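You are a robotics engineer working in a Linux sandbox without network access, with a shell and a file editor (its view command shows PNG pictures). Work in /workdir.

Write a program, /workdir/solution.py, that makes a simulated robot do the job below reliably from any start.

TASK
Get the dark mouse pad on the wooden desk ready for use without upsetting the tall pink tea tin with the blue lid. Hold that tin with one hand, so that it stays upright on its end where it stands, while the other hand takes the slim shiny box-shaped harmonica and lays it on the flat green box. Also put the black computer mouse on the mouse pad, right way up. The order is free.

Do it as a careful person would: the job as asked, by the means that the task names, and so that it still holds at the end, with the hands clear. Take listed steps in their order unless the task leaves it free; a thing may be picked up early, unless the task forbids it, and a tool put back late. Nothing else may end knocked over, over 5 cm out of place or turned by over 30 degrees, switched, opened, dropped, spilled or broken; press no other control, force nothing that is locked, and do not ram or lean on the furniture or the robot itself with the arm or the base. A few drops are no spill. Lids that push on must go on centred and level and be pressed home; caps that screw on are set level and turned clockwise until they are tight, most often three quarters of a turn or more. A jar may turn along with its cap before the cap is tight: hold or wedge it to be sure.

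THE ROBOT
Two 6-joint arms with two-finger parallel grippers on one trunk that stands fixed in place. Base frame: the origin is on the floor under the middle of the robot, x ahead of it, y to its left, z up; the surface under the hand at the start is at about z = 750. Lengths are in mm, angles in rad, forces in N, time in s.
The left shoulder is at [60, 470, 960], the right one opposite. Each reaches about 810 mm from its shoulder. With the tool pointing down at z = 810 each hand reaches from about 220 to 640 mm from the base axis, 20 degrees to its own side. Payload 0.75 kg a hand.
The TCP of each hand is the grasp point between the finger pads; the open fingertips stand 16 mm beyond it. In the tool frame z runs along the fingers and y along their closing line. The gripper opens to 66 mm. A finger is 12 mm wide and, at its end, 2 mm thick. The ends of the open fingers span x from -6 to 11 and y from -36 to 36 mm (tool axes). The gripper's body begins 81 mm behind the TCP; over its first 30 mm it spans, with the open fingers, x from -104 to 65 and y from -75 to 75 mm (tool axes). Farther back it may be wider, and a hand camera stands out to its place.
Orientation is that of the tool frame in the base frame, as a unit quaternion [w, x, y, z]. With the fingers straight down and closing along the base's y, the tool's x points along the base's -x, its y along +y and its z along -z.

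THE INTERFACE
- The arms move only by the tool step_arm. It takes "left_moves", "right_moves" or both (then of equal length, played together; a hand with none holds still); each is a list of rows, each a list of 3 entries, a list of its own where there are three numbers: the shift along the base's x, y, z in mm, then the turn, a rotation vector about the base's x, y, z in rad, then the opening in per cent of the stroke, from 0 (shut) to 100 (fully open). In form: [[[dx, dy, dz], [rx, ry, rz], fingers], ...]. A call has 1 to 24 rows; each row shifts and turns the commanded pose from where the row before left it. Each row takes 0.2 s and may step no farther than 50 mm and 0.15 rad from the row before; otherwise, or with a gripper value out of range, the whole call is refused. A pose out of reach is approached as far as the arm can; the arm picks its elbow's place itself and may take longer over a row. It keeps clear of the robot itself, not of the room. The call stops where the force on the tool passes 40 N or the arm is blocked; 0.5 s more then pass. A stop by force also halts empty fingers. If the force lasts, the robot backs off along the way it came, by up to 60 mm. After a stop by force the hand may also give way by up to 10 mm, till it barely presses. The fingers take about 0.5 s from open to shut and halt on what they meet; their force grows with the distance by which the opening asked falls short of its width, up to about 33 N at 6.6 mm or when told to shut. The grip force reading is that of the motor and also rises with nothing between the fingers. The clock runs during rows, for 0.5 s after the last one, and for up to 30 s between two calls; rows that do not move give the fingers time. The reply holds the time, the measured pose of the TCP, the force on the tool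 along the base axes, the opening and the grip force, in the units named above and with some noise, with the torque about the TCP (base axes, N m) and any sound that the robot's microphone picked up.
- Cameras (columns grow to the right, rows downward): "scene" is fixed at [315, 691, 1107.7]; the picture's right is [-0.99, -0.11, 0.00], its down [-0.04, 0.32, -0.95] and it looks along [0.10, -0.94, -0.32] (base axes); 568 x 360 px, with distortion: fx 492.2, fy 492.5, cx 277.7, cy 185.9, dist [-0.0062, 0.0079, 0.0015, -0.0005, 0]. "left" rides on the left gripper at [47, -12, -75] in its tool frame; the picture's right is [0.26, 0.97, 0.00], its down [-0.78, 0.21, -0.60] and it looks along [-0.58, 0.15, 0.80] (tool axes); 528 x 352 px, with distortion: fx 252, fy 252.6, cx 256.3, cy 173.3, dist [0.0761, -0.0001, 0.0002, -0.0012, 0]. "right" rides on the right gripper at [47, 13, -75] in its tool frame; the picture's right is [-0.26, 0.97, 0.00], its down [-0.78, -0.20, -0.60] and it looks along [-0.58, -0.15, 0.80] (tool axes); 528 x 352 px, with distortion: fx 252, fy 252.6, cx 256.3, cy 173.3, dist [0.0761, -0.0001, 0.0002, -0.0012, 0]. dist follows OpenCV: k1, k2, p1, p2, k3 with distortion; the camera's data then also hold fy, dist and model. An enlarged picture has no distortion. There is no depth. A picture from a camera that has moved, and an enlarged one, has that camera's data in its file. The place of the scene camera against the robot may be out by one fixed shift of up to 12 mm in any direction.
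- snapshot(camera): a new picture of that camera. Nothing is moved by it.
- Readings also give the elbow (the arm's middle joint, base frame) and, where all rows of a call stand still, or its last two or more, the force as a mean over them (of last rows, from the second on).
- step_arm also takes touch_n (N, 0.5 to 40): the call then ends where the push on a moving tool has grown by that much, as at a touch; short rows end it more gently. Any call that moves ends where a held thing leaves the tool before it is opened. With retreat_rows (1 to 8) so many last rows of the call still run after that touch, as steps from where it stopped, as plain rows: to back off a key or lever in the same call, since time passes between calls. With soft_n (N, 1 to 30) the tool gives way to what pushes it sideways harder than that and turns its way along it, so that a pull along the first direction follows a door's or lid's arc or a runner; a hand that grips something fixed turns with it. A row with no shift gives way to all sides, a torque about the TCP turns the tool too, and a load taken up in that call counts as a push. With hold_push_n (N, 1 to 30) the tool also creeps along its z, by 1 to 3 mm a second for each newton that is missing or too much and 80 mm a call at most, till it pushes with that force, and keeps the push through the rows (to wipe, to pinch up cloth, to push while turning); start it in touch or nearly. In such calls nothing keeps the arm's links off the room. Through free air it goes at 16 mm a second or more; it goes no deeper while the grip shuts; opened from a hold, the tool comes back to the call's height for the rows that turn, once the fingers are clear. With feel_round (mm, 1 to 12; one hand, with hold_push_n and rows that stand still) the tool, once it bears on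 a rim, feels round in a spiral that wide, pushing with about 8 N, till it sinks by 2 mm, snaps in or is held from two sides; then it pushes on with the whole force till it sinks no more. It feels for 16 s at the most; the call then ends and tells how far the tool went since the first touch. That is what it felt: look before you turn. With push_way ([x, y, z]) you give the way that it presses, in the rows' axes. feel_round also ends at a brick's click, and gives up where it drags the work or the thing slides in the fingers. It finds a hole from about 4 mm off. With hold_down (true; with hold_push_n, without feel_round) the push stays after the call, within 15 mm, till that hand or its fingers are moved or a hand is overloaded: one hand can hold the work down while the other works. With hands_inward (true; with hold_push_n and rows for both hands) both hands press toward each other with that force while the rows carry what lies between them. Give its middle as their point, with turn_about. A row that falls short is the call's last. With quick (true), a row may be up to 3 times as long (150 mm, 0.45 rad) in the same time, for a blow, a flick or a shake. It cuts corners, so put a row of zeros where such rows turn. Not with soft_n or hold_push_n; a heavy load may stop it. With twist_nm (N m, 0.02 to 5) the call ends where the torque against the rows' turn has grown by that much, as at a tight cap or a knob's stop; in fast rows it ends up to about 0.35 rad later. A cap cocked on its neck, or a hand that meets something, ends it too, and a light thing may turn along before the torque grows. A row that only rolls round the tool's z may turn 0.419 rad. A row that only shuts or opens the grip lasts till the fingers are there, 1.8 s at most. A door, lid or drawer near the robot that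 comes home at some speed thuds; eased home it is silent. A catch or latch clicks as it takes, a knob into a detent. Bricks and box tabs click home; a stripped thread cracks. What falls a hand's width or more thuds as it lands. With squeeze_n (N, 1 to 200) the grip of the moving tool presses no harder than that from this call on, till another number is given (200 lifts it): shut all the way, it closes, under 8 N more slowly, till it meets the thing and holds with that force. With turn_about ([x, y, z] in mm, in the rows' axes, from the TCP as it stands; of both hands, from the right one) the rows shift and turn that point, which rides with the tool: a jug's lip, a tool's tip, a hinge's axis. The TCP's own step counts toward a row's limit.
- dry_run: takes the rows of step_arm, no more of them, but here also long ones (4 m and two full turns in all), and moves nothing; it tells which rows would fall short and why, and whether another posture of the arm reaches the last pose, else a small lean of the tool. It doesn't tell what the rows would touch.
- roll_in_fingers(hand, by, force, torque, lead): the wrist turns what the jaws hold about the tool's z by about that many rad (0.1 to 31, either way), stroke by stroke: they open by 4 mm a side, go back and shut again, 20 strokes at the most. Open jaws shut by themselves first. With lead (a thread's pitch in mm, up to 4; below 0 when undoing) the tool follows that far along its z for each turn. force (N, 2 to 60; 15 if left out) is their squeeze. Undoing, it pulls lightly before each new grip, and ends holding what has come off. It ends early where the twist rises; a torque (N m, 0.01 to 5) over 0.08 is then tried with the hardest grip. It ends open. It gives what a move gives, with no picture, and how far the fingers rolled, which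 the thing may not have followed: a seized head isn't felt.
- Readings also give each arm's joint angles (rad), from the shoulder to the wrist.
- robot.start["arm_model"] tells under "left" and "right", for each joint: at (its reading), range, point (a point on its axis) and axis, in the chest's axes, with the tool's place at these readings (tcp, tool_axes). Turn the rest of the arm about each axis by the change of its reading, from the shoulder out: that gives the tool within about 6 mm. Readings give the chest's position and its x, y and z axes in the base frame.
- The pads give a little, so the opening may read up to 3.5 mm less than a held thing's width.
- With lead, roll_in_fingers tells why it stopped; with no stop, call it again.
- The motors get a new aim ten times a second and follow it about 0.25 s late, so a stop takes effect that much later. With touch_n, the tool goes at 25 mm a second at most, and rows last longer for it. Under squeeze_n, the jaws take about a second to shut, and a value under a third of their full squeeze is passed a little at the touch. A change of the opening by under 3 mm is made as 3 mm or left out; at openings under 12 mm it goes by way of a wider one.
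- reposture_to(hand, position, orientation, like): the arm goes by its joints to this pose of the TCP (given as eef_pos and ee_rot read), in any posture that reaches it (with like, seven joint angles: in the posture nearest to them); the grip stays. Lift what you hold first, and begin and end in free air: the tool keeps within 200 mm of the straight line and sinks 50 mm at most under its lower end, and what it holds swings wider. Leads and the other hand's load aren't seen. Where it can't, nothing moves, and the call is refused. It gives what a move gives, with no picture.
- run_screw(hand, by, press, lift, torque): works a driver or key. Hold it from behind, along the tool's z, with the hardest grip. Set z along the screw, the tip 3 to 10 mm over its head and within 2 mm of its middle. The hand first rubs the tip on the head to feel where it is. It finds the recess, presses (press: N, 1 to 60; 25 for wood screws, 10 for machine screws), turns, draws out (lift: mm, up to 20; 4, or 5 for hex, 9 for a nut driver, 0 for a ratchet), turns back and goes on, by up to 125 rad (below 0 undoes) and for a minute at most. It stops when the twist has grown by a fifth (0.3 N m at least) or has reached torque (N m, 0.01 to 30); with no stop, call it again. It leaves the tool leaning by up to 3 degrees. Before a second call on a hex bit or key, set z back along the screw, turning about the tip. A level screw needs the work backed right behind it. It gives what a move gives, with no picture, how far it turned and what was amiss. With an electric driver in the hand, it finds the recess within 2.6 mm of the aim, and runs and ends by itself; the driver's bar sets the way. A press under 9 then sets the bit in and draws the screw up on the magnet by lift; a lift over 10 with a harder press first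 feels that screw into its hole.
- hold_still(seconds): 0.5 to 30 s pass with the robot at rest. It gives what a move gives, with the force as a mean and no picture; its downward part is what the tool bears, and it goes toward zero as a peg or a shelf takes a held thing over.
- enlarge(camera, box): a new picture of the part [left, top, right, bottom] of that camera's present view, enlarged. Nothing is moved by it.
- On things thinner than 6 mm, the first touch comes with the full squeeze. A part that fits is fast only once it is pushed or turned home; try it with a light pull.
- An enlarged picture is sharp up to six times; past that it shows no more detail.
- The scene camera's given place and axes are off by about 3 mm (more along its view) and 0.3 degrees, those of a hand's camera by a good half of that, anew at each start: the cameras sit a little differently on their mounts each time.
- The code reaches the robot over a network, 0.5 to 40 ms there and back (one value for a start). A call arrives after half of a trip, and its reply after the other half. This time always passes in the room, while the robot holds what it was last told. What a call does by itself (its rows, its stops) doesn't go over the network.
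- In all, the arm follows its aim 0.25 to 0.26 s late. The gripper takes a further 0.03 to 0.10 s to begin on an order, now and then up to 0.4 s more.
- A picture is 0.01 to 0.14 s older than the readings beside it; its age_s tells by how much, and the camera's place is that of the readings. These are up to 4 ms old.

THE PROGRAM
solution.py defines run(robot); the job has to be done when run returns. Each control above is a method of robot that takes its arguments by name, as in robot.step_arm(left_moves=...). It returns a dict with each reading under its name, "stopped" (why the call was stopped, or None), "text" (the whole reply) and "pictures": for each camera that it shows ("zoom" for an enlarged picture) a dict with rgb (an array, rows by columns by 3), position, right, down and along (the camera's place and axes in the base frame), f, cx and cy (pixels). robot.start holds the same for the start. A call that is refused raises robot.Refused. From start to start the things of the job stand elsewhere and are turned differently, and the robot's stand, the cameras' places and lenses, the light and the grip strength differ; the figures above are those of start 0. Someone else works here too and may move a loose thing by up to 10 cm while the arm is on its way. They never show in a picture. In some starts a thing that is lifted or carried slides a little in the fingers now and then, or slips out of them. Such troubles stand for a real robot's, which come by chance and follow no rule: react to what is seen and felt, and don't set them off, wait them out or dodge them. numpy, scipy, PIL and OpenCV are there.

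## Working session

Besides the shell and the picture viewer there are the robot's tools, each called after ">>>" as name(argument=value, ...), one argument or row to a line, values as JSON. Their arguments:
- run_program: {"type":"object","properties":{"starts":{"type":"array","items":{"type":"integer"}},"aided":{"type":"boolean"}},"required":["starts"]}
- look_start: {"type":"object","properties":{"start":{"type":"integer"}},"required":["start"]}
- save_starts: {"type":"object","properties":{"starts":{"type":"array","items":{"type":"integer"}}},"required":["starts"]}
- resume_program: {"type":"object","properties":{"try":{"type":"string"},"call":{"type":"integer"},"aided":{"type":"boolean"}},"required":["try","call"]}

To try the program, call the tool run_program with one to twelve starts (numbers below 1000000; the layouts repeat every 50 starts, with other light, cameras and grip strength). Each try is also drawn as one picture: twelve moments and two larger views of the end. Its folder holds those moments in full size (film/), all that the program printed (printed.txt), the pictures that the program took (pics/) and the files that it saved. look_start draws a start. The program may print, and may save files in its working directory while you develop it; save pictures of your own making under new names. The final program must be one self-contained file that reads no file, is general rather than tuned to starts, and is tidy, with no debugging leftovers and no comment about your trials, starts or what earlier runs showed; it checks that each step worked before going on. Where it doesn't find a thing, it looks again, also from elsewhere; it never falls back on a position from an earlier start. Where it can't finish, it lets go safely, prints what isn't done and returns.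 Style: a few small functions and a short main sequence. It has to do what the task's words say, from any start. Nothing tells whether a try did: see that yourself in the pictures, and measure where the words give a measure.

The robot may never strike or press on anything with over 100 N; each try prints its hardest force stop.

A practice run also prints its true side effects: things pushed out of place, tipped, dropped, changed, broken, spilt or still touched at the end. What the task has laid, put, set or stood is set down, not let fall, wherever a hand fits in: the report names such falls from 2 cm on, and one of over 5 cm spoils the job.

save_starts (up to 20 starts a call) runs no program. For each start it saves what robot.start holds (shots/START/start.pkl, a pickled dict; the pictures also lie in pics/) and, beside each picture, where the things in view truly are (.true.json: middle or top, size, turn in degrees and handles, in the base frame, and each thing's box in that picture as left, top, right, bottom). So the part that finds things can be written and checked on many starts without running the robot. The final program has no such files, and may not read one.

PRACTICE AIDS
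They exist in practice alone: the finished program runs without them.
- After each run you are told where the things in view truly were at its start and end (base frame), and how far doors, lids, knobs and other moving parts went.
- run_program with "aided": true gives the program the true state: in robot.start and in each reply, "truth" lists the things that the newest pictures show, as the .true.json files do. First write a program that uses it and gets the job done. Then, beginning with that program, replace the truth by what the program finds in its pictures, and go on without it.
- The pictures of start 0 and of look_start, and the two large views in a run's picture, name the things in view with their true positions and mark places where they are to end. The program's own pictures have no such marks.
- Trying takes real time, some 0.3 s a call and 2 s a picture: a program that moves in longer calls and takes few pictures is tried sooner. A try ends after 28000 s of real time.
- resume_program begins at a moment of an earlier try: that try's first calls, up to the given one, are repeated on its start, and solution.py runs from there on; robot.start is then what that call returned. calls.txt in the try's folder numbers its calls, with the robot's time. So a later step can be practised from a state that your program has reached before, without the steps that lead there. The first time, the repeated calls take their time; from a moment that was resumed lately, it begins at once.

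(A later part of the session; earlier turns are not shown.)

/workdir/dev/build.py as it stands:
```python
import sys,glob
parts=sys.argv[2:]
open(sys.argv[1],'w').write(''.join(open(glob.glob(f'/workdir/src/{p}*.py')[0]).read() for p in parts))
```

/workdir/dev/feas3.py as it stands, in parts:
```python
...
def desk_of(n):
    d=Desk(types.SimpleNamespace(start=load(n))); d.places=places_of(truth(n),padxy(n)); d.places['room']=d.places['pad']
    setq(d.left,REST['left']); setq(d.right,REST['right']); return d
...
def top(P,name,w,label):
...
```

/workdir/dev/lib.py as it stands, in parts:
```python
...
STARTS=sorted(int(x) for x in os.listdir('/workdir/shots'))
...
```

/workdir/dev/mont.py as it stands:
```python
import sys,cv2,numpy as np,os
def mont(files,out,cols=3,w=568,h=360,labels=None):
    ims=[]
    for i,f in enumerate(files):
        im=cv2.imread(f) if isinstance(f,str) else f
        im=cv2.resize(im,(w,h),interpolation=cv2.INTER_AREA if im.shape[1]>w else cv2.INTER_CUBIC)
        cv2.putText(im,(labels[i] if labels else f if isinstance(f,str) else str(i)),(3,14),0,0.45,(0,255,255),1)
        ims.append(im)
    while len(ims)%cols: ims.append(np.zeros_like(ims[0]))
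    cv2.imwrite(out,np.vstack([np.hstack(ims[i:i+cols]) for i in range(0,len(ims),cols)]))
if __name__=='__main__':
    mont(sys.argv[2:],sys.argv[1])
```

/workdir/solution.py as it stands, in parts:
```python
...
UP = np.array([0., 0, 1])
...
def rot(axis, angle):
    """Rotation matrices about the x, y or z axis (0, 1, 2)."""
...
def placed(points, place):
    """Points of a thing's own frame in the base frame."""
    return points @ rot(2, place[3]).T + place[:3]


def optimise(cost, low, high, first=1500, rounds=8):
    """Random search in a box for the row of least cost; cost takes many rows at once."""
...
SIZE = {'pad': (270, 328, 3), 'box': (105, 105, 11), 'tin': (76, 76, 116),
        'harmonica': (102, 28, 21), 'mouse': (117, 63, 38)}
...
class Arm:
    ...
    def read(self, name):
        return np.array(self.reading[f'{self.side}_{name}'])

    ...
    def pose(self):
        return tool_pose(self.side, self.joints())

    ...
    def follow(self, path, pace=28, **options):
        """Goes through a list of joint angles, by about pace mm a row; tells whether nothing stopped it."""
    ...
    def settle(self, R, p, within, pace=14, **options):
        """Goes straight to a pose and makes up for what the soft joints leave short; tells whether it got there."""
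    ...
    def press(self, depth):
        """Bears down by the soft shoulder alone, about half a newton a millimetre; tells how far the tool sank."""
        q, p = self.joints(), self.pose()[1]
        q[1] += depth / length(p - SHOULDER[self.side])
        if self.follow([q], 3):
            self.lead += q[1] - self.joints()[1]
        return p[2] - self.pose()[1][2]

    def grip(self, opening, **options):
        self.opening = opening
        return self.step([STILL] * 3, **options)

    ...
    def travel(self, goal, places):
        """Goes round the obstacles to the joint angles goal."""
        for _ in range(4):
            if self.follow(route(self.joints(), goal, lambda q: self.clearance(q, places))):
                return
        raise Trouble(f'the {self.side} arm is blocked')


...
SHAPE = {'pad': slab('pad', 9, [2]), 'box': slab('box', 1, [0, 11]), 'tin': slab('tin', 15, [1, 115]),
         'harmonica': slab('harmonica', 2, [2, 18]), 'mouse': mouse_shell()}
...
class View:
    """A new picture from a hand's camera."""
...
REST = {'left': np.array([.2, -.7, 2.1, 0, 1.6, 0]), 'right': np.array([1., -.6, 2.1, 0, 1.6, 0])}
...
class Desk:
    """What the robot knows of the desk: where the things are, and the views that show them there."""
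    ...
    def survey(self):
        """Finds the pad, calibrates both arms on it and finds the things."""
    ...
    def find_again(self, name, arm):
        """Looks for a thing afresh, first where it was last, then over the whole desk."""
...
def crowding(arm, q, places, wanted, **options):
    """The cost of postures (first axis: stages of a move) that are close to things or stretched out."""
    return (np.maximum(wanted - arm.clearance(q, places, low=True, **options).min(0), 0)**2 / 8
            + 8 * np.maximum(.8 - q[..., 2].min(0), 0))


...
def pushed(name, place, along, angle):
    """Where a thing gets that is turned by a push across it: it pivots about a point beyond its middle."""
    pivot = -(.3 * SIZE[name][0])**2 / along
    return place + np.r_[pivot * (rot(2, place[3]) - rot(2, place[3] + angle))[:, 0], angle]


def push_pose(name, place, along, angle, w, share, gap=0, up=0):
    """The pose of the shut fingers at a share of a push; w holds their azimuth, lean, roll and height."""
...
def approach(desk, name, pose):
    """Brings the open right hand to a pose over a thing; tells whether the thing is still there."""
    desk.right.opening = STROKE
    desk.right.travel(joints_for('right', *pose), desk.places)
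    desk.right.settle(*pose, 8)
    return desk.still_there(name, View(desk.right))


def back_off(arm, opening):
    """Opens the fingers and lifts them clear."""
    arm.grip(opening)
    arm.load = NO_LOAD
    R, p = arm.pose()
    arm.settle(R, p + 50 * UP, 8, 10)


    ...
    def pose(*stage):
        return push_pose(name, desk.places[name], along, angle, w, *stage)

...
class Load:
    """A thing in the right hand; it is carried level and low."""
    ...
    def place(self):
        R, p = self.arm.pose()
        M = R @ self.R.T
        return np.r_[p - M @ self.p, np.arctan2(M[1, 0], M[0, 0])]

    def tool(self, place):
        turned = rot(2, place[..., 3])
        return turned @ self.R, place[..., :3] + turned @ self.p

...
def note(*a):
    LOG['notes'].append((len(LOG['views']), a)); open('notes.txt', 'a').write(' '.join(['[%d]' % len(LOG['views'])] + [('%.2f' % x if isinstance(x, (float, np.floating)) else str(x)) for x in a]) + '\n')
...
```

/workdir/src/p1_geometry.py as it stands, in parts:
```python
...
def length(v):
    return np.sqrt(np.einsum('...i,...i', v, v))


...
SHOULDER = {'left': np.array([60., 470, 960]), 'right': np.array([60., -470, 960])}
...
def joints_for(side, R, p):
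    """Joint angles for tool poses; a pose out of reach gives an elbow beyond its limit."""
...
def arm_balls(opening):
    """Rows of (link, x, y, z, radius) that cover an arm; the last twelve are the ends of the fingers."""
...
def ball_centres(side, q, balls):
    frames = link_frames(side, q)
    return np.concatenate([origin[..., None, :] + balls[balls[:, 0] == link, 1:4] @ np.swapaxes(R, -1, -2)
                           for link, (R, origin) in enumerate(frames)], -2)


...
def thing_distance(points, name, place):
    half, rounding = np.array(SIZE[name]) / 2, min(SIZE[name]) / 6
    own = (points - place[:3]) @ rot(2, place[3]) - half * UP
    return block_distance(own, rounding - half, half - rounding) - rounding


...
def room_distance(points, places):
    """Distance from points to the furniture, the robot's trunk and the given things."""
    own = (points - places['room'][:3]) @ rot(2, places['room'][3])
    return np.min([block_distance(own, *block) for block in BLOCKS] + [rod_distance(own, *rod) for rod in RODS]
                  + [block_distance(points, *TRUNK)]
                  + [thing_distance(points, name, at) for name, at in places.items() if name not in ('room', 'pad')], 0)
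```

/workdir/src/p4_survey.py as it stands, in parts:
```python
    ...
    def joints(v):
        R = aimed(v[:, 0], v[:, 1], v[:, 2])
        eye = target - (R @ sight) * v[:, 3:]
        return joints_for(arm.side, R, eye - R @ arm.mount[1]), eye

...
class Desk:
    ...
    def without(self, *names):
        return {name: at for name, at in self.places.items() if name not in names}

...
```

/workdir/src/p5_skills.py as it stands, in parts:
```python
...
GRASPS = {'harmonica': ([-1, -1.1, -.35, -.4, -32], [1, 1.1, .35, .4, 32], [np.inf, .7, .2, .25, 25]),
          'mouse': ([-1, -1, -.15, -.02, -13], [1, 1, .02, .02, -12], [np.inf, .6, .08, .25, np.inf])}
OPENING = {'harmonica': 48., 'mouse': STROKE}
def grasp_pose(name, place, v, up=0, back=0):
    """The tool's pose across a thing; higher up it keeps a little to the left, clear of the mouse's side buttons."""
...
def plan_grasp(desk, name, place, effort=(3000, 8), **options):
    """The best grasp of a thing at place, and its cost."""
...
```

```bash
cd /workdir/dev; export OMP_NUM_THREADS=1 OPENBLAS_NUM_THREADS=1; cat > need.py <<'E'
"""least roll needed for a grasp, per layout"""
from feas3 import *
def why(arm,q,places,opening):
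    B=arm_balls(opening); C=ball_centres(arm.side,q,B); o={}
    for k in places:
        if k not in('room','pad'): o[k[:3]]=(thing_distance(C,k,places[k])-B[:,4]).min()
    o['room']=(room_distance(C,{'room':places['room']})-B[:,4]).min(); o['desk']=(C[...,:-12,2]-B[:-12,4]).min()-747
    Bo=arm_balls(66); Co=ball_centres(arm.other.side,arm.other.joints(),Bo); o['arm']=(length(C[...,None,:]-Co)-B[:,4,None]-Bo[:,4]).min()-15
    return ' '.join('%s %.0f'%kv for kv in o.items() if kv[1]<16)+' q3 %.2f'%q[...,2].min()
def one(n):
    d=desk_of(n); out=[]
    for name in ('harmonica','mouse'):
        low,high,usual=[list(x) for x in GRASPS[name]]; res=[]
        for roll in (.15,.3,.45,.6):
            low[2],high[2]=-roll,roll; usual[2]=.6
            if name=='mouse': low[4],high[4],low[3],high[3]=-24,-16,-.15,.15
            keep=GRASPS[name]; GRASPS[name]=(low,high,usual); v,c=plan_grasp(d,name,d.places[name]); GRASPS[name]=keep; res.append(c)
            if c<6: break
        if len(res)>1:
            q=np.stack([joints_for('right',*grasp_pose(name,d.places[name],v,*a)) for a in ((0,0),(30,0),(25,50))])
            at=d.places[name]; out.append('%2d %s r %.0f rel yaw %.0f'%(n,name[:3],length(at[:2]-SHOULDER['right'][:2]),np.degrees(at[3]-np.arctan2(at[1]+470,at[0]-60))%360)+' costs '+' '.join('%.0f'%c for c in res)+' v '+str(v)+' '+why(d.right,q,d.without(name),OPENING[name]))
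        d.places['harmonica']=d.places['box']+(0,0,11,.785)
    return out
if __name__=='__main__':
    import multiprocessing as mp
    with mp.Pool(2) as pool:
        for o in pool.imap(one,list(map(int,sys.argv[1:])) or STARTS):
            for l in o: print(l,flush=True)
E
time python need.py
```

```text
 0 har r 732 rel yaw 247 costs 1009 137 5 v [ 0.22  0.79  0.45 -0.38 13.54]  q3 0.75
 5 mou r 527 rel yaw 188 costs 30 0 v [  0.78   0.04   0.28  -0.   -16.03] room 12 q3 1.15
 7 har r 742 rel yaw 309 costs 27 4 v [  0.44  -0.84   0.3    0.32 -21.89] desk 12 q3 0.80
 7 mou r 549 rel yaw 350 costs 7 1 v [  0.83  -0.31  -0.3   -0.12 -23.6 ] room 12 q3 1.47
11 mou r 593 rel yaw 61 costs 154 33 3 v [ -0.86   0.67  -0.45   0.15 -16.  ] room 10 q3 0.77
12 mou r 601 rel yaw 2 costs 12 0 v [ -0.64  -0.05  -0.3    0.   -24.  ] room 12 q3 0.80
13 mou r 630 rel yaw 236 costs 209 33 1 v [  0.87  -0.11   0.45   0.07 -16.  ] room 11 q3 0.80
17 har r 687 rel yaw 256 costs 156 6 v [  0.55   0.45   0.3   -0.4  -21.05] room 11 q3 0.56
18 mou r 624 rel yaw 15 costs 263 107 21 1 v [ -0.72  -0.05  -0.57   0.   -20.49] room 12 q3 0.81
20 har r 712 rel yaw 86 costs 5074 2423 53 2 v [ 0.5  -0.1  -0.6  -0.05 -1.8 ]  q3 0.73
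20 mou r 647 rel yaw 237 costs 442 112 6 v [  0.29  -0.15   0.45   0.15 -20.96] room 7 q3 0.56
26 har r 667 rel yaw 94 costs 69 2 v [-0.23  0.38 -0.3   0.23 -0.66]  q3 0.68
26 mou r 513 rel yaw 348 costs 17 0 v [  0.36  -0.19  -0.3   -0.   -24.  ] room 12 q3 1.56
27 har r 726 rel yaw 310 costs 108 39 12 8 v [-0.98 -0.61  0.58  0.07 18.67] tin 6 room 6 q3 0.71
28 mou r 545 rel yaw 4 costs 114 14 1 v [  0.33   0.01  -0.43  -0.   -20.61] room 12 q3 1.20
29 har r 720 rel yaw 77 costs 3339 480 48 3 v [  0.92  -0.17  -0.6   -0.15 -11.95] tin 12 room 11 q3 0.69
32 har r 708 rel yaw 110 costs 126 4 v [-0.84  0.74 -0.3   0.35  7.27]  q3 0.74
34 mou r 618 rel yaw 227 costs 486 253 85 8 v [ -0.31  -0.36   0.6    0.15 -21.96] room 6 q3 0.62
39 mou r 549 rel yaw 357 costs 132 34 1 v [  0.63  -0.35  -0.45  -0.15 -21.22] room 11 q3 1.49
real	1m11.710s
user	1m57.085s
sys	0m18.825s
```

```bash
cd /workdir; cat > src/w4_roll.py <<'E'

def run(robot):
    desk = Desk(robot); desk.survey(); arm = desk.right
    desk.left.travel(REST['left'], desk.places)
    def T():
        m = [t for t in arm.reading['truth'] if t['name'] == {'mouse': 'wireless mouse'}.get(name, name)]
        return np.array([*m[0]['centre'], m[0]['yaw'], m[0]['tilt']]) if m else np.zeros(5)
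    def B(): return ' '.join('%s=%.1f' % (t['name'].replace('mouse', '').replace('button', '').strip(), t['now']) for t in arm.reading['truth'] if abs(t.get('now', 0)) > .05)
    def D(a, b): d = a - b; d[3] = (d[3] + 180) % 360 - 180; return d.round()
    home = dict(desk.places)
    for name, roll, along, soft in TRIALS:
        low, high, usual = [list(x) for x in GRASPS[name]]; low[2], high[2], low[4], high[4] = roll - .001, roll + .001, along - .1, along + .1; low[3], high[3] = -.02, .02; usual[2] = usual[4] = np.inf
        GRASPS[name] = low, high, usual
        v, cost = plan_grasp(desk, name, desk.places[name])
        if cost > 14: note('SKIP', name, roll, cost); continue
        if not approach(desk, name, grasp_pose(name, desk.places[name], v, 25, 50)):
            desk.find_again(name, arm); continue
        arm.opening = OPENING[name]
        arm.settle(*grasp_pose(name, desk.places[name], v, 30), 3)
        arm.settle(*grasp_pose(name, desk.places[name], v, 18), 2, 8)
        arm.settle(*grasp_pose(name, desk.places[name], v, 1), 3, 5)
        arm.press(7)
        off = (arm.pose()[1] - grasp_pose(name, desk.places[name], v)[1]) @ rot(2, desk.places[name][3]); t0 = T()
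        arm.grip(0, squeeze_n=soft); View(arm); w0, t1, b1 = arm.read('grip_width'), T(), B()
        load = Load(desk, name); start = load.place()
        angle = .4 if np.sin(start[3] - home[name][3]) < .05 else -.4
        arm.follow(joints_for('right', *load.tool(np.linspace(start, np.r_[home[name][:2], start[2], start[3] + angle], 8))), 8); w1, t2, b2, mid = arm.read('grip_width'), T(), B(), load.place()
        arm.grip(0, squeeze_n=28); w2, t3, b3 = arm.read('grip_width'), T(), B()
        arm.follow([joints_for('right', *load.tool(mid + (0, 0, 18, 0)))], 6); w3, t4 = arm.read('grip_width'), T()
        note('TRY', name[:3], roll, along, soft, 'p %.1f' % v[1], 'off', off.round(), 'close', w0, D(t1, t0), b1, '| turn %.0f' % np.degrees((mid[3] - start[3] + 3.14) % 6.28 - 3.14), w1, D(t2, t1), b2, '| hard', w2, D(t3, t2), b3, '| lift %.0f' % (load.place()[2] - mid[2]), w3, D(t4, t3), B())
        arm.settle(*load.tool(mid + (0, 0, 2, 0)), 3, 6)
        back_off(arm, OPENING[name]); arm.settle(arm.pose()[0], arm.pose()[1] + 20 * UP, 8)
        d = D(T(), t0); desk.places[name] = desk.places[name] + (d[0], d[1], 0, np.radians(d[3])); desk.sightings[name] = []
        if T()[4] > 20: note('TIPPED'); return
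TRIALS = [('mouse', r, a, 8) for r, a in ((-.2, -13), (.2, -17), (-.3, -13), (.3, -17), (-.45, -13), (.45, -17), (-.6, -15), (.6, -19))] + [('harmonica', r, 0, 8) for r in (.3, -.3, .45, -.45, .6, -.6)]
E
python dev/build.py solution.py p1 p2 p3 p4 p5 w4 x0
```

```text
(no output)
```

>>> run_program(
  starts=[3,4],
  aided=true,
)

```text
start 3: the program ran to its end; ended at 478 s after 209 calls; force stops 1, the hardest at 40 N; side effects: harmonica was dropped, not set down; harmonica was let fall 6 cm into its place; picture: runs/020_start3/film.png
truly, at the start (base frame, mm): tea tin middle [577.0, 169.0, 809.0], turned 159.0 degrees; harmonica middle [550.0, 21.0, 763.0], turned -173.0 degrees; green string box middle [311.0, -147.0, 755.0], turned 89.0 degrees; wireless mouse middle [438.0, -147.0, 769.0], turned 177.0 degrees; mouse pad top [505.0, 91.0, 753.0], turned -90.0 degrees; computer glass door middle [492.0, -257.0, 958.0], turned to 0.0 degrees (shut 0.0, open 42.0); foam windscreen middle [294.0, 292.0, 981.0], turned 136.0 degrees; boom head middle [339.0, 347.0, 903.0], turned to -0.0 degrees (shut -45.0, open 12.0); microphone middle [287.0, 287.0, 949.0], turned to -0.0 degrees (shut -25.0, open 25.0); lid middle [577.0, 169.0, 860.0], turned 159.0 degrees; toy robot middle [363.0, -281.0, 820.0], turned -140.0 degrees; second mouse button middle [420.0, -176.0, 773.0], slid to -0.0 (shut 0.0, open 1.0); forward arrow key middle [484.0, 267.0, 778.0], slid to -0.0 (shut 0.0, open 4.0); scroll wheel middle [436.0, -179.0, 772.0], turned to 0.0 degrees (shut 0.0, open 360.0); end key middle [503.0, 267.0, 780.0], slid to -0.0 (shut 0.0, open 4.0); down arrow key middle [484.0, 287.0, 778.0], slid to -0.0 (shut 0.0, open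 4.0)
truly, at the end (base frame, mm): tea tin middle [578.0, 170.0, 809.0], turned 159.0 degrees; harmonica middle [530.0, -36.0, 767.0], turned -171.0 degrees; green string box middle [311.0, -147.0, 755.0], turned 89.0 degrees; wireless mouse middle [471.0, -193.0, 769.0], turned 134.0 degrees; mouse pad top [506.0, 92.0, 753.0], turned -90.0 degrees; monitor power button middle [664.0, 32.0, 881.0], slid to -0.0 (shut 0.0, open 2.0); mouse pad middle [506.0, 92.0, 751.0], turned -89.0 degrees; lid middle [578.0, 170.0, 860.0], turned 159.0 degrees; green water bottle middle [708.0, -138.0, 887.0], turned -90.0 degrees; foam windscreen middle [294.0, 292.0, 981.0], turned 136.0 degrees; stitched cloth coaster middle [685.0, -146.0, 753.0], turned -90.0 degrees; computer glass door middle [493.0, -257.0, 958.0], turned to 0.0 degrees (shut 0.0, open 42.0); microphone middle [287.0, 287.0, 949.0], turned to -0.0 degrees (shut -25.0, open 25.0); boom head middle [339.0, 347.0, 903.0], turned to -0.0 degrees (shut -45.0, open 12.0); boom upper arm middle [468.0, 480.0, 965.0], turned to 0.0 degrees (shut -12.0, open 45.0); green string box flap middle [312.0, -147.0, 761.0], turned to -0.0 degrees (shut 0.0, open 150.0)
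truly, parts that move: computer glass door turns from 0 (shut) to 42 (open) degrees: 0 at the start, 0 to 0 on the way, 0 at the end; boom head turns from -45 (shut) to 12 (open) degrees: -0 at the start, -0 to -0 on the way, -0 at the end; microphone turns from -25 (shut) to 25 (open) degrees: -0 at the start, -0 to -0 on the way, -0 at the end; second mouse button slides from 0 (shut) to 1 (open) mm: -0 at the start, -0 to -0 on the way, -0 at the end; forward arrow key slides from 0 (shut) to 4 (open) mm: -0 at the start, -0 to -0 on the way, -0 at the end; scroll wheel turns from 0 (shut) to 360 (open) degrees: 0 at the start, 0 to 0 on the way, 0 at the end; end key slides from 0 (shut) to 4 (open) mm: -0 at the start, -0 to -0 on the way, -0 at the end; down arrow key slides from 0 (shut) to 4 (open) mm: -0 at the start, -0 to -0 on the way, -0 at the end

start 4: the program ran to its end; ended at 505 s after 203 calls; force stops 0; side effects: none; picture: runs/020_start4/film.png
truly, at the start (base frame, mm): tea tin middle [575.0, 231.0, 809.0], turned -5.0 degrees; harmonica middle [447.0, 53.0, 763.0], turned -7.0 degrees; green string box middle [324.0, -90.0, 755.0], turned -6.0 degrees; wireless mouse middle [499.0, -92.0, 769.0], turned 67.0 degrees; mouse pad top [505.0, 141.0, 753.0], turned -90.0 degrees; computer glass door middle [492.0, -207.0, 958.0], turned to 0.0 degrees (shut 0.0, open 42.0); toy robot middle [363.0, -231.0, 820.0], turned -140.0 degrees; green string box flap middle [324.0, -91.0, 761.0], turned to -0.0 degrees (shut 0.0, open 150.0); main mouse button middle [465.0, -95.0, 774.0], slid to -0.0 (shut 0.0, open 1.0); scroll wheel middle [470.0, -80.0, 772.0], turned to 0.0 degrees (shut 0.0, open 360.0); mouse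 forward button middle [474.0, -113.0, 769.0], slid to -0.0 (shut 0.0, open 1.0); second mouse button middle [477.0, -66.0, 773.0], slid to -0.0 (shut 0.0, open 1.0); mouse back button middle [489.0, -120.0, 769.0], slid to -0.0 (shut 0.0, open 1.0); furry clip microphone middle [517.0, 580.0, 1009.0], turned -90.0 degrees; boom upper arm middle [468.0, 530.0, 965.0], turned to 0.0 degrees (shut -12.0, open 45.0); boom upper link middle [483.0, 546.0, 945.0], turned to 0.0 degrees (shut -12.0, open 45.0)
truly, at the end (base frame, mm): tea tin middle [579.0, 258.0, 809.0], turned -5.0 degrees; harmonica middle [454.0, 91.0, 763.0], turned -10.0 degrees; green string box middle [324.0, -90.0, 755.0], turned -6.0 degrees; wireless mouse middle [507.0, -26.0, 769.0], turned 88.0 degrees; mouse pad top [509.0, 168.0, 753.0], turned -90.0 degrees; second mouse button middle [477.0, -9.0, 773.0], slid to -0.0 (shut 0.0, open 1.0); scroll wheel middle [475.0, -25.0, 772.0], turned to 0.0 degrees (shut 0.0, open 360.0); main mouse button middle [476.0, -41.0, 774.0], slid to -0.0 (shut 0.0, open 1.0); mouse forward button middle [491.0, -55.0, 769.0], slid to -0.0 (shut 0.0, open 1.0); mouse pad middle [509.0, 168.0, 751.0], turned -89.0 degrees; green string box flap middle [324.0, -91.0, 761.0], turned to -0.0 degrees (shut 0.0, open 150.0); foam windscreen middle [294.0, 342.0, 981.0], turned 136.0 degrees; microphone middle [287.0, 337.0, 949.0], turned to -0.0 degrees (shut -25.0, open 25.0); boom head middle [339.0, 397.0, 903.0], turned to -0.0 degrees (shut -45.0, open 12.0); lid middle [579.0, 258.0, 860.0], turned -5.0 degrees; boom upper arm middle [468.0, 530.0, 965.0], turned to 0.0 degrees (shut -12.0, open 45.0)
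truly, parts that move: computer glass door turns from 0 (shut) to 42 (open) degrees: 0 at the start, 0 to 0 on the way, -0 at the end; green string box flap turns from 0 (shut) to 150 (open) degrees: -0 at the start, -0 to -0 on the way, -0 at the end; main mouse button slides from 0 (shut) to 1 (open) mm: -0 at the start, -0 to 1.2 on the way, -0 at the end; scroll wheel turns from 0 (shut) to 360 (open) degrees: 0 at the start, 0 to 0 on the way, 0 at the end; mouse forward button slides from 0 (shut) to 1 (open) mm: -0 at the start, -0 to -0 on the way, -0 at the end; second mouse button slides from 0 (shut) to 1 (open) mm: -0 at the start, -0 to -0 on the way, -0 at the end; mouse back button slides from 0 (shut) to 1 (open) mm: -0 at the start, -0 to 1 on the way, -0 at the end; boom upper arm turns from -12 (shut) to 45 (open) degrees: 0 at the start, 0 to 0 on the way, 0 at the end
```

```bash
cd /workdir/runs; for s in 3 4; do echo == $s; grep -E 'TRY|SKIP|TIP|STOP' 020_start$s/notes.txt | sed 's/\. / /g; s/\.\]/]/g; s/  */ /g; s/\[ /[/g; s/-0 /0 /g' | cut -c1-230; done
```

```text
== 3
[9] SKIP mouse -0.20 43.84
[11] TRY mou 0.20 -17 8 p -0.0 off [1 -1 -1] close 62.9 [-1 0 0 0 0] | turn -23 62.4 [-4 -2 1 -22 3] | hard 61.3 [0 1 0 0 0] | lift 17 56.7 [-1 4 8 -1 13] 
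[11] SKIP mouse -0.30 192.96
[13] STOP right 170.80 stopped in row 3 (right hand): the held thing left the tool; the commanded pose is now the measured [-0.2 -2.3 0.1] [0.83 0.62 1.6 -0.33 0.69 -0.54]
[13] TRY mou 0.30 -17 8 p 0.0 off [2 -1 -1] close 63.2 [0 0 0 0 0] | turn 23 60.2 [0 3 2 23 4] | hard 0.0 [19 -12 -2 -7 -4] | lift 15 0.0 [1 -5 0 -1 0] 
[13] SKIP mouse -0.45 867.94
[15] STOP right 207.10 stopped in row 14 (right hand): the held thing left the tool; the commanded pose is now the measured [0.9 2.4 3.4] [0.84 0.76 1.38 -0.55 0.96 0.13]
[15] TRY mou 0.45 -17 8 p 0.0 off [0 0 -1] close 60.8 [0 0 0 0 0] | turn 8 24.3 [-6 -2 0 -1 0] | hard 0.0 [3 -5 0 -2 0] | lift 11 0.0 [0 -2 0 0 0] 
[15] SKIP mouse -0.60 1496.70
[17] STOP right 241.40 stopped in row 9 (right hand): the held thing left the tool; the commanded pose is now the measured [1.6 2.8 0.1] [0.88 0.8 1.38 -0.72 1.04 0.33]
[17] TRY mou 0.60 -19 8 p -0.0 off [2 1 -2] close 56.7 [1 -1 0 -1 0] | turn 4 34.3 [-2 -1 0 1 0] | hard 0.0 [1 -14 0 -4 0] | lift 9 0.0 [0 0 0 0 0] 
[19] TRY har 0.30 0 8 p -0.5 off [-1 1 -1] close 32.1 [1 -5 0 0 0] | turn 23 28.4 [-5 8 4 20 13] | hard 27.8 [-1 2 0 0 1] | lift 11 27.8 [5 -4 11 0 -1] 
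[21] STOP right 351.10 stopped in row 20 (right hand): the held thing left the tool; the commanded pose is now the measured [-2.1 -2.9 0.9] [0.98 1.18 0.59 -0.8 1.17 -2.16]
[21] TRY har -0.30 0 8 p -0.7 off [1 1 -0] close 32.1 [1 -2 0 0 0] | turn -22 9.7 [-14 -35 0 -22 0] | hard 0.0 [0 0 0 0 0] | lift 10 0.0 [0 0 0 0 0] 
[23] TRY har 0.45 0 8 p -0.5 off [1 0 -1] close 32.7 [1 -4 1 -1 4] | turn 23 28.9 [6 40 3 22 14] | hard 27.8 [-1 2 1 1 2] | lift 3 27.8 [3 -5 2 -1 -1] 
[25] STOP right 465.50 stopped in row 10 (right hand): the force on the tool passed its limit at 40 N (the readings are fro [1.4 0.7 0.4] [1.02 1.1 0.63 -0.97 1.2 -2.16]
[25] TRY har -0.45 0 8 p -0.8 off [-1 0 0] close 31.3 [3 -4 3 -1 13] | turn -21 27.8 [-14 -31 60 -17 14] | hard 27.3 [0 0 1 0 0] | lift 47 27.3 [4 7 47 0 -3] 
[25] TIPPED
== 4
[11] TRY mou -0.20 -13 8 p 0.6 off [0 1 -1] close 59.6 [0 -1 0 -1 0] | turn 24 58.3 [-5 12 1 23 3] | hard 57.9 [-1 0 1 0 1] | lift 9 57.6 [0 -6 7 0 -2] 
[13] TRY mou 0.20 -17 8 p 0.4 off [0 2 -1] close 63.8 [0 -1 0 -1 0] back=1.0 | turn -22 62.5 [2 -12 1 -23 2] back=1.0 | hard 59.8 [2 2 1 -1 3] back=1.0 | lift 12 56.1 [0 -2 4 -1 8] back=1.0
[15] TRY mou -0.30 -13 8 p 0.6 off [0 2 -1] close 59.8 [0 0 0 -1 0] | turn 24 56.8 [-5 20 2 21 5] | hard 56.1 [0 0 0 1 1] | lift 8 55.4 [1 -6 7 -1 0] back=0.5
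[17] TRY mou 0.30 -17 8 p 0.5 off [0 0 -1] close 63.1 [-1 0 0 1 0] | turn -21 59.6 [1 -15 2 -21 5] | hard 57.2 [1 0 2 0 4] | lift 20 53.7 [1 2 10 -1 10] 
[19] STOP right 333.60 stopped in row 8 (right hand): the held thing left the tool; the commanded pose is now the measured [0.7 2.8 0.4] [0.82 0.69 1.64 -1.12 0.28 -1 ]
[19] TRY mou -0.45 -13 8 p 0.6 off [1 -1 -1] close 61.2 [1 2 0 0 0] | turn 25 51.7 [0 31 0 20 0] | hard 46.0 [4 3 0 -1 1] back=1.0 | lift 10 0.0 [8 12 0 9 -1] 
[19] SKIP mouse 0.45 288.98
[21] STOP right 374.00 stopped in row 7 (right hand): the held thing left the tool; the commanded pose is now the measured [2.7 1.3 2.5] [0.87 0.83 1.53 -1.79 0.44 -0.22]
[21] TRY mou -0.60 -15 8 p 0.8 off [0 2 -1] close 58.7 [-1 2 0 1 0] | turn -3 29.9 [-1 4 0 4 0] | hard 0.0 [-1 2 0 -2 0] | lift 7 0.0 [0 0 0 0 0] 
[21] SKIP mouse 0.60 704.97
[21] SKIP harmonica 0.30 2527.18
[24] SKIP harmonica 0.45 9424.68
[27] SKIP harmonica 0.60 11468.46
[29] TRY har -0.60 0 8 p 0.4 off [0 -1 -3] close 31.0 [0 0 0 0 0] | turn 23 0.0 [2 12 0 -3 0] | hard 0.0 [0 0 0 0 0] | lift 14 0.0 [0 0 0 0 0] 
```

```bash
cd /workdir; export OMP_NUM_THREADS=1 OPENBLAS_NUM_THREADS=1; python dev/build.py solution.py p1 p2 p3 p4 p5 x0; cd dev; cat > hard.py <<'E'
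from need import *
def one(a):
    n,name=a; d=desk_of(n); out=['== %d %s'%(n,name)]
    if name=='mouse': d.places['harmonica']=d.places['box']+(0,0,11,.785)
    place,rest=d.places[name],d.without(name)
    for along in {'harmonica':(-42,-22,22,42),'mouse':(-42,-22,40)}[name]:
      for angle in(-1,-.5,.5,1):
        def Q(w): return np.stack([joints_for('right',*push_pose(name,place,along,angle,w,*s)) for s in((0,10,45),(0,10),(.5,),(1,))])
        w,least=optimise(lambda w:crowding(d.right,Q(w),rest,10,opening=0)+w[:,1]**2+(w[:,3]/20)**2,[-1.5,0,-4,8],[2,1.2,4,.6*SIZE[name][2]],1000,7)
        end=pushed(name,place,along,angle); v,c=plan_grasp(d,name,end,(600,4))
        pts=placed(SHAPE[name]*(1,1,0),end)+1.5*UP; gap=room_distance(pts,rest).min(); pg=thing_distance(pts,'pad',rest['pad']).min()
        if c<60 and gap>0 and (name!='mouse' or pg>0): out.append('%d %.1f push %.0f %s [%s] gap %.0f %.0f then %.0f'%(along,angle,least,w,why(d.right,Q(w[None]),rest,0),gap,pg,c))
    return out
import multiprocessing as mp
with mp.Pool(2) as pool:
    for o in pool.imap(one,[(0,'harmonica'),(27,'harmonica'),(29,'harmonica'),(20,'harmonica'),(34,'mouse'),(11,'mouse'),(5,'mouse')]): print('\n'.join(o))
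E
time python hard.py
```

```text
== 0 harmonica
-42 -1.0 push 610 [ 0.75  1.2   0.12 12.6 ] [tin -21 desk -4 q3 0.57] gap 90 2 then 2
-42 -0.5 push 133 [ 0.72  1.18 -0.15 12.38] [tin -20 desk -0 q3 0.83] gap 71 2 then 4
-42 1.0 push 1314 [ 0.77  1.2  -2.33 12.6 ] [tin -28 desk -46 q3 0.38] gap 32 2 then 6
-22 -1.0 push 359 [ 0.68  1.15 -1.23 12.6 ] [tin -10 mou 4 desk -10 q3 0.67] gap 75 2 then 3
-22 -0.5 push 57 [ 0.7   1.18 -0.09 12.37] [tin -8 desk 2 q3 0.90] gap 81 2 then 5
-22 1.0 push 702 [ 0.76  1.19 -3.49 12.6 ] [tin -25 desk -13 q3 0.55] gap 34 2 then 4
22 -1.0 push 222 [ 0.68  1.06 -2.65 12.6 ] [mou 9 desk -23 q3 0.70] gap 41 2 then 2
22 -0.5 push 223 [ 0.75  1.08  2.83 12.6 ] [tin 15 mou 13 desk 1 q3 0.70] gap 39 2 then 2
42 -1.0 push 138 [ 0.58  1.17 -0.75 12.54] [desk -12 q3 0.82] gap 56 2 then 1
42 -0.5 push 131 [ 0.78  1.12  1.63 12.6 ] [mou -5 desk 7 q3 0.78] gap 49 2 then 2
== 27 harmonica
-42 0.5 push 74 [ 1.26  0.84 -4.   12.53] [tin -14 room -2 q3 0.66] gap 45 2 then 9
-42 1.0 push 92 [ 1.22  0.81 -4.   11.41] [tin -17 mou 8 room -14 q3 0.63] gap 72 2 then 15
-22 0.5 push 87 [ 1.05  0.84 -1.18 12.48] [tin -16 mou -4 room -0 q3 0.66] gap 51 2 then 6
-22 1.0 push 82 [ 1.01  0.86 -1.1  11.39] [tin -15 mou -2 room -13 q3 0.69] gap 53 2 then 7
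22 -1.0 push 387 [ 0.82  1.12  3.96 12.6 ] [tin -11 mou -19 room -7 desk -32 q3 0.64] gap 33 2 then 20
22 0.5 push 43 [ 0.85  1.2   0.97 12.32] [tin -8 mou -1 room -8 desk -7 q3 0.94] gap 36 2 then 47
42 -1.0 push 947 [ 0.81  1.2  -2.52 12.6 ] [tin 4 mou -17 room -16 desk -45 q3 0.48] gap 45 2 then 57
42 0.5 push 145 [ 0.81  1.19  0.81 12.6 ] [tin 9 mou 1 room -14 desk -4 q3 0.81] gap 37 2 then 25
42 1.0 push 395 [ 0.85  1.18  2.09 12.56] [tin -36 mou -15 room -15 desk -11 q3 0.66] gap 43 2 then 32
== 29 harmonica
-42 -1.0 push 92 [ 0.63  1.13  0.03 12.6 ] [tin 4 room 3 desk 3 q3 0.82] gap 50 2 then 16
-42 -0.5 push 93 [ 0.65  1.16 -0.73 12.6 ] [room -0 desk -11 q3 0.86] gap 84 2 then 11
-42 1.0 push 73 [ 0.64  1.07 -0.52 12.41] [tin 9 room 7 desk 3 q3 0.81] gap 66 2 then 37
-22 -1.0 push 123 [ 0.68  1.07 -0.83 12.6 ] [tin -9 room 6 desk -2 q3 0.76] gap 32 2 then 27
-22 -0.5 push 125 [ 0.67  1.09 -1.61 12.6 ] [tin 13 mou 4 room 8 desk -3 q3 0.79] gap 74 2 then 8
22 -1.0 push 159 [ 0.92  1.08 -1.93 12.05] [tin -24 room -1 desk -24 q3 0.75] gap 85 2 then 7
22 -0.5 push 24 [ 1.1   0.91  1.93 12.59] [tin -4 room -1 q3 0.78] gap 94 2 then 28
22 0.5 push 270 [ 0.77  1.15 -0.63 12.6 ] [tin -32 desk -11 q3 0.71] gap 41 2 then 40
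22 1.0 push 270 [ 0.77  1.15 -0.21 12.59] [tin -34 desk -0 q3 0.70] gap 33 2 then 3
42 -1.0 push 235 [ 0.95  1.11 -1.83 12.46] [tin -33 room 7 desk -27 q3 0.72] gap 91 2 then 6
42 -0.5 push 66 [ 1.21  1.05  1.96 10.89] [tin -12 room -3 desk 14 q3 0.80] gap 94 2 then 24
42 1.0 push 390 [ 0.82  1.17 -0.41 12.6 ] [tin -41 desk -10 q3 0.66] gap 42 2 then 5
== 20 harmonica
-42 -1.0 push 84 [ 0.84  1.06  2.48 12.6 ] [mou 10 room 5 desk -1 q3 0.80] gap 56 2 then 1
-42 -0.5 push 86 [ 0.84  1.06 -4.   12.6 ] [mou -1 room 4 desk -1 q3 0.79] gap 54 2 then 4
-42 0.5 push 1 [ 0.72  0.74 -2.67  8.  ] [box 16 q3 0.80] gap 70 2 then 7
-42 1.0 push 59 [ 0.87  1.12  1.12 11.54] [room 3 desk 1 q3 0.85] gap 77 2 then 3
-22 -1.0 push 91 [ 0.64  1.03 -1.07 12.56] [mou 12 desk 2 q3 0.77] gap 66 2 then 1
-22 -0.5 push 94 [ 0.87  1.07  3.46 12.56] [box 15 mou 2 room 13 desk -15 q3 0.81] gap 61 2 then 3
-22 0.5 push 1 [0.69 0.74 3.38 8.  ] [ q3 0.80] gap 60 2 then 43
-22 1.0 push 63 [ 0.62  1.05 -1.67 12.6 ] [box 2 desk 3 q3 0.82] gap 66 2 then 5
22 -1.0 push 71 [ 0.66  1.04 -1.82 12.31] [box -7 desk -5 q3 0.81] gap 54 2 then 4
22 -0.5 push 1 [ 0.84  0.77 -2.7   8.08] [box 14 q3 0.80] gap 43 2 then 7
22 0.5 push 122 [ 0.68  1.1  -1.01 12.6 ] [desk -6 q3 0.79] gap 70 2 then 4
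22 1.0 push 121 [ 0.9   1.06 -3.63 12.6 ] [desk -1 q3 0.76] gap 73 2 then 1
42 -1.0 push 83 [ 0.94  1.1  -3.71 12.52] [desk -7 q3 0.83] gap 48 2 then 3
42 -0.5 push 1 [ 0.94  0.79 -1.79  8.  ] [ q3 0.80] gap 45 2 then 6
42 0.5 push 151 [ 0.93  1.11  3.46 12.6 ] [desk -18 q3 0.78] gap 78 2 then 4
42 1.0 push 148 [ 0.73  1.07 -1.07 12.6 ] [desk -2 q3 0.74] gap 87 2 then 1
== 34 mouse
-42 1.0 push 6 [-0.18  1.07 -0.57 22.6 ] [har 5 box 8 room 5 desk 14 q3 0.89] gap 15 53 then 1
-22 1.0 push 37 [-0.17  1.15  1.21 22.18] [har -4 box -0 room -7 desk -4 q3 0.91] gap 4 62 then 1
== 11 mouse
40 0.5 push 1 [-0.33  0.8   2.92 14.2 ] [room 10 q3 0.82] gap 24 18 then 4
40 1.0 push 1 [-0.34  0.81 -3.54 14.65] [room 11 q3 0.81] gap 24 41 then 1
== 5 mouse
-42 -1.0 push 0 [-0.59  0.48 -3.46  8.  ] [room 10 q3 1.07] gap 43 67 then 2
-42 -0.5 push 0 [-0.45  0.32 -3.25  8.  ] [room 10 q3 1.10] gap 43 51 then 38
-42 0.5 push 0 [-0.52  0.52  2.55  8.  ] [room 10 q3 1.08] gap 49 10 then 22
-42 1.0 push 0 [-0.51  0.53  2.1   8.  ] [room 10 q3 1.07] gap 37 9 then 0
-22 0.5 push 1 [-0.59  0.59 -3.79  8.  ] [room 10 q3 1.14] gap 37 3 then 5
-22 1.0 push 1 [-0.69  0.59  2.42  8.  ] [room 10 q3 1.05] gap 14 2 then 4
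40 -1.0 push 0 [-0.82  0.49 -3.95  8.  ] [room 10 q3 1.41] gap 29 12 then 0
40 -0.5 push 0 [-0.8   0.49  2.21  8.  ] [room 10 q3 1.47] gap 27 25 then 1
40 1.0 push 0 [-0.7   0.47  2.35  8.  ] [room 10 q3 1.49] gap 35 25 then 39
real	1m8.628s
user	1m50.986s
sys	0m9.250s
```

```bash
cd /workdir/dev; export OMP_NUM_THREADS=1 OPENBLAS_NUM_THREADS=1; cat > tops.py <<'E'
from feas3 import *
from mont import mont
ims=[]
for n in map(int,sys.argv[1:]):
    d=desk_of(n); im=top(d.places,'mouse',[],str(n)); px=lambda X:np.int32(np.c_[(300-X[:,1])/2,(800-X[:,0])/2])
    for h in SHOULDER:
        a=d.places['harmonica'][:2]; u=SHOULDER[h][:2]-a; cv2.polylines(im,[px(np.array([a,a+u*.4]))],False,(0,200,0))
    ims.append(im)
mont(ims,'m1.png',cols=4,w=330,h=300)
E
python tops.py 0 27 29 20 34 11 18 13
```

```text
(no output)
```

View /workdir/dev/m1.png

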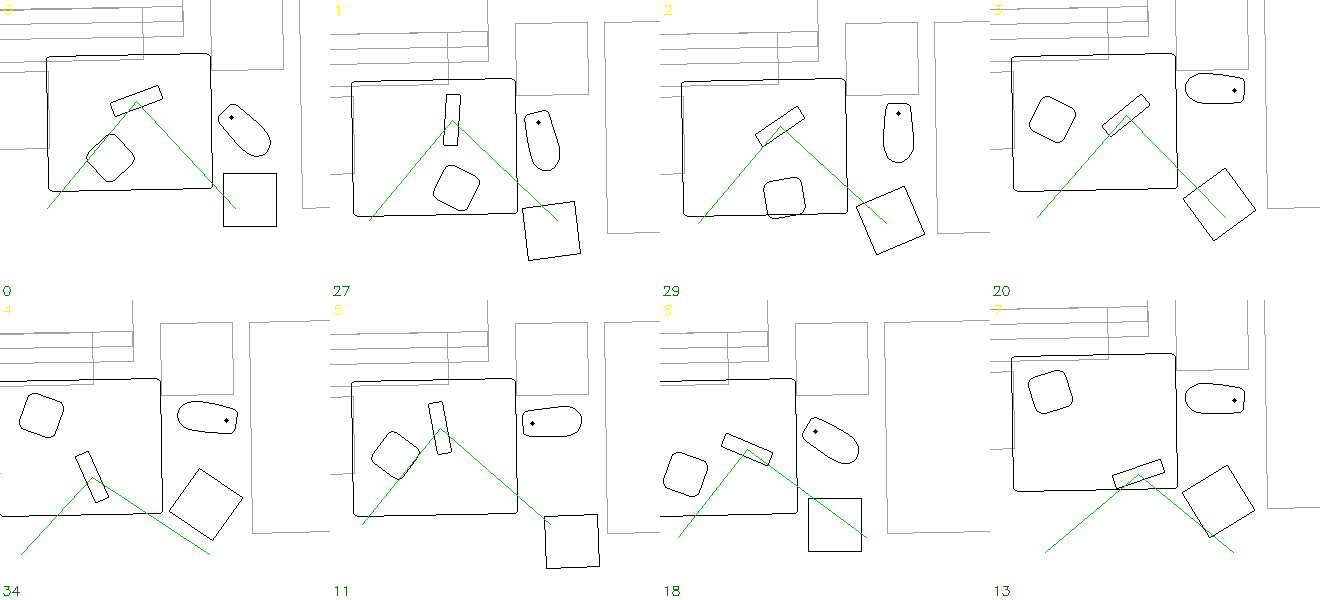

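```bash
cd /workdir/dev; export OMP_NUM_THREADS=1 OPENBLAS_NUM_THREADS=1; cat > st.py <<'E'
"""steps with calibrated tip height"""
import pickle,sys,numpy as np
np.set_printoptions(precision=1,suppress=True,linewidth=200)
S=pickle.load(open(f'../runs/{sys.argv[1]}/steps.pkl','rb')); a,b=float(sys.argv[2]),float(sys.argv[3]); name={'m':'wireless mouse','h':'harmonica','t':'tea tin','p':'mouse pad'}.get(sys.argv[4]) if len(sys.argv)>4 else None
f=lambda v:' '.join('%.0f'%x for x in v)
for s in S:
    if a<=s['t']<=b:
        h=s['side']; r=s['r']; R,p=s['pose']; w=r[h+'_grip_width']; tips=p+np.array([(x,y,16) for x in(-1,11) for y in(-w/2,w/2)])@R.T; T=s['truth'].get(name)
        print('%.0f'%s['t'],h[0],s['n'],'cmd',f(s['shift']),'got',f(s['after'][1]-s['before'][1]),'tip',f(tips.mean(0)[:2]),'%.1f'%tips[:,2].min(),'F',f(r[h+'_wrist_force']),'w',w,*(['|',f(T[0]),T[1],T[2]] if T else []))
E
python st.py 019_start4 198 243 m; echo; python st.py 019_start4 123 168 h; echo; python st.py 019_start6 148 160 h
```

```text
199 r 22 cmd 152 -24 -90 got 152 -22 -76 tip 490 -94 812.2 F 2 5 6 w 65.6 | 499 -92 769 67.0 0
201 r 5 cmd 4 4 24 got 1 -2 -0 tip 492 -96 812.0 F 10 12 -5 w 65.6 | 499 -92 769 67.0 0
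202 r 4 cmd 1 3 8 got 1 0 5 tip 493 -96 817.7 F -2 -2 -8 w 65.6 | 499 -92 769 67.0 0
204 r 8 cmd 18 -11 -59 got 17 -7 -36 tip 510 -103 781.7 F -14 -16 4 w 65.6 | 499 -92 769 67.0 0
206 r 3 cmd 4 1 1 got 5 1 1 tip 515 -102 782.9 F -14 -15 4 w 65.6 | 499 -92 769 67.0 0
207 r 4 cmd -0 1 -13 got -0 -1 -13 tip 515 -103 769.5 F -14 -16 5 w 65.6 | 499 -92 769 67.0 0
209 r 8 cmd 1 3 -16 got 1 3 -16 tip 516 -100 753.2 F -14 -17 6 w 65.6 | 499 -92 769 67.0 0
210 r 4 cmd -1 -2 -7 got 1 1 -3 tip 517 -100 750.1 F -10 -13 5 w 65.6 | 499 -92 769 67.0 0
212 r 3 cmd 0 0 0 got 0 -1 -0 tip 517 -101 749.8 F -4 -5 5 w 60.9 | 500 -92 769 67.0 0
217 r 8 cmd 6 7 45 got 2 3 19 tip 519 -98 768.7 F 15 18 -10 w 60.1 | 503 -87 786 67.0 3
226 r 40 cmd -38 148 -28 got -35 151 -8 tip 484 67 761.2 F -16 -23 4 w 57.9 | 468 61 774 130.0 4
228 r 8 cmd 0 1 -3 got 2 2 0 tip 487 69 762.0 F -16 -25 5 w 57.9 | 471 63 774 131.0 5
230 r 4 cmd 3 5 27 got 1 1 3 tip 487 70 764.9 F -0 -3 -4 w 57.9 | 471 64 777 131.0 5
232 r 7 cmd -5 -6 -35 got -1 1 -4 tip 486 70 761.2 F 4 4 10 w 57.9 | 471 65 774 130.0 5
233 r 4 cmd 0 -1 -3 got 1 0 0 tip 487 71 761.4 F 1 3 10 w 57.9 | 471 65 774 130.0 4
235 r 4 cmd -0 -0 0 got 1 0 0 tip 488 71 761.6 F -9 -14 8 w 57.9 | 471 65 774 130.0 4
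236 r 4 cmd 0 1 5 got -1 1 0 tip 487 72 762.0 F 4 5 6 w 57.9 | 471 65 774 131.0 4
238 r 9 cmd -3 -5 -21 got -1 0 -1 tip 486 72 761.1 F -8 -14 16 w 57.9 | 471 66 774 131.0 4
240 r 3 cmd 0 0 0 got -0 -0 -0 tip 486 71 760.9 F -10 -14 0 w 66.0 | 472 65 772 131.0 0
242 r 11 cmd 6 8 91 got -3 -5 33 tip 484 67 793.9 F 0 -0 -8 w 66.0 | 472 65 772 131.0 0

125 r 9 cmd 24 -2 -61 got 23 0 -33 tip 449 45 787.4 F -11 -20 4 w 48.0 | 448 53 763 -7.0 0
126 r 3 cmd 3 3 -2 got 4 4 -3 tip 453 49 784.8 F -14 -27 2 w 48.0 | 448 53 763 -7.0 0
128 r 5 cmd -2 -1 -16 got 0 -1 -9 tip 453 48 775.4 F 3 7 4 w 48.0 | 448 53 763 -7.0 0
129 r 4 cmd -2 1 -2 got -1 -3 -7 tip 452 44 768.8 F -3 -4 3 w 48.0 | 448 53 763 -7.0 0
132 r 9 cmd -1 3 3 got -2 5 4 tip 451 49 772.2 F -10 -21 4 w 48.0 | 448 53 763 -7.0 0
134 r 6 cmd 0 -0 -18 got -1 -1 -19 tip 450 48 753.9 F -10 -18 5 w 48.0 | 448 53 763 -7.0 0
137 r 14 cmd 2 2 3 got 2 4 3 tip 451 51 756.7 F -14 -28 4 w 48.0 | 448 53 763 -7.0 0
138 r 2 cmd -0 -0 -1 got -0 -1 -3 tip 451 51 754.2 F -10 -23 4 w 48.0 | 448 53 763 -7.0 0
139 r 3 cmd 0 0 0 got 0 -0 0 tip 451 50 755.4 F -13 -27 5 w 28.4 | 448 52 764 -6.0 0
145 r 8 cmd 3 5 47 got 0 4 19 tip 451 54 774.4 F 11 22 -8 w 28.4 | 449 55 783 -6.0 1
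154 r 40 cmd -119 -135 -1 got -116 -134 14 tip 329 -89 790.2 F 8 18 -8 w 27.7 | 327 -90 798 -59.0 4
155 r 5 cmd -5 -6 -28 got -4 -1 -8 tip 324 -90 782.4 F 1 4 5 w 27.7 | 323 -91 790 -59.0 3
157 r 5 cmd 1 1 -13 got -1 -3 -16 tip 323 -93 766.8 F -7 -16 4 w 27.7 | 321 -95 774 -60.0 2
159 r 8 cmd 2 4 2 got 3 5 1 tip 326 -88 767.0 F -5 -16 2 w 27.7 | 324 -89 774 -60.0 3
160 r 4 cmd 1 5 19 got -0 2 4 tip 326 -86 771.0 F 4 14 -7 w 27.7 | 324 -87 779 -60.0 3
162 r 5 cmd -1 -3 -2 got -0 -1 0 tip 326 -87 771.3 F 3 6 -4 w 27.7 | 324 -88 779 -60.0 3
165 r 12 cmd -4 -11 -30 got -1 -3 -6 tip 325 -90 765.8 F -5 -11 12 w 27.5 | 323 -91 773 -59.0 2
167 r 3 cmd 0 0 0 got 1 -0 0 tip 325 -90 765.0 F 1 2 -1 w 47.5 | 323 -91 772 -58.0 0

150 r 9 cmd -8 -8 -33 got -6 -6 -15 tip 369 -182 779.7 F 4 3 4 w 27.2 | 372 -174 776 -106.0 0
151 r 4 cmd 1 4 -8 got 0 2 -4 tip 370 -179 776.2 F -11 -12 9 w 27.2 | 373 -172 772 -106.0 0
152 r 3 cmd 1 1 -5 got 2 2 -1 tip 372 -178 775.4 F -11 -12 18 w 27.2 | 374 -170 772 -105.0 0
154 r 3 cmd -1 -0 -4 got 1 1 0 tip 373 -176 775.7 F -6 -7 24 w 27.2 | 375 -169 772 -105.0 0
155 r 3 cmd -2 -2 -4 got 1 1 -1 tip 373 -176 775.0 F 1 2 27 w 27.2 | 376 -168 772 -106.0 0
156 r 6 cmd -4 -4 -13 got 0 2 -2 tip 374 -174 772.6 F -9 -11 33 w 27.2 | 377 -167 772 -106.0 0
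158 r 3 cmd 0 0 0 got -2 -2 -10 tip 371 -176 762.1 F -6 -4 24 w 47.3 | 377 -167 772 -106.0 0
```

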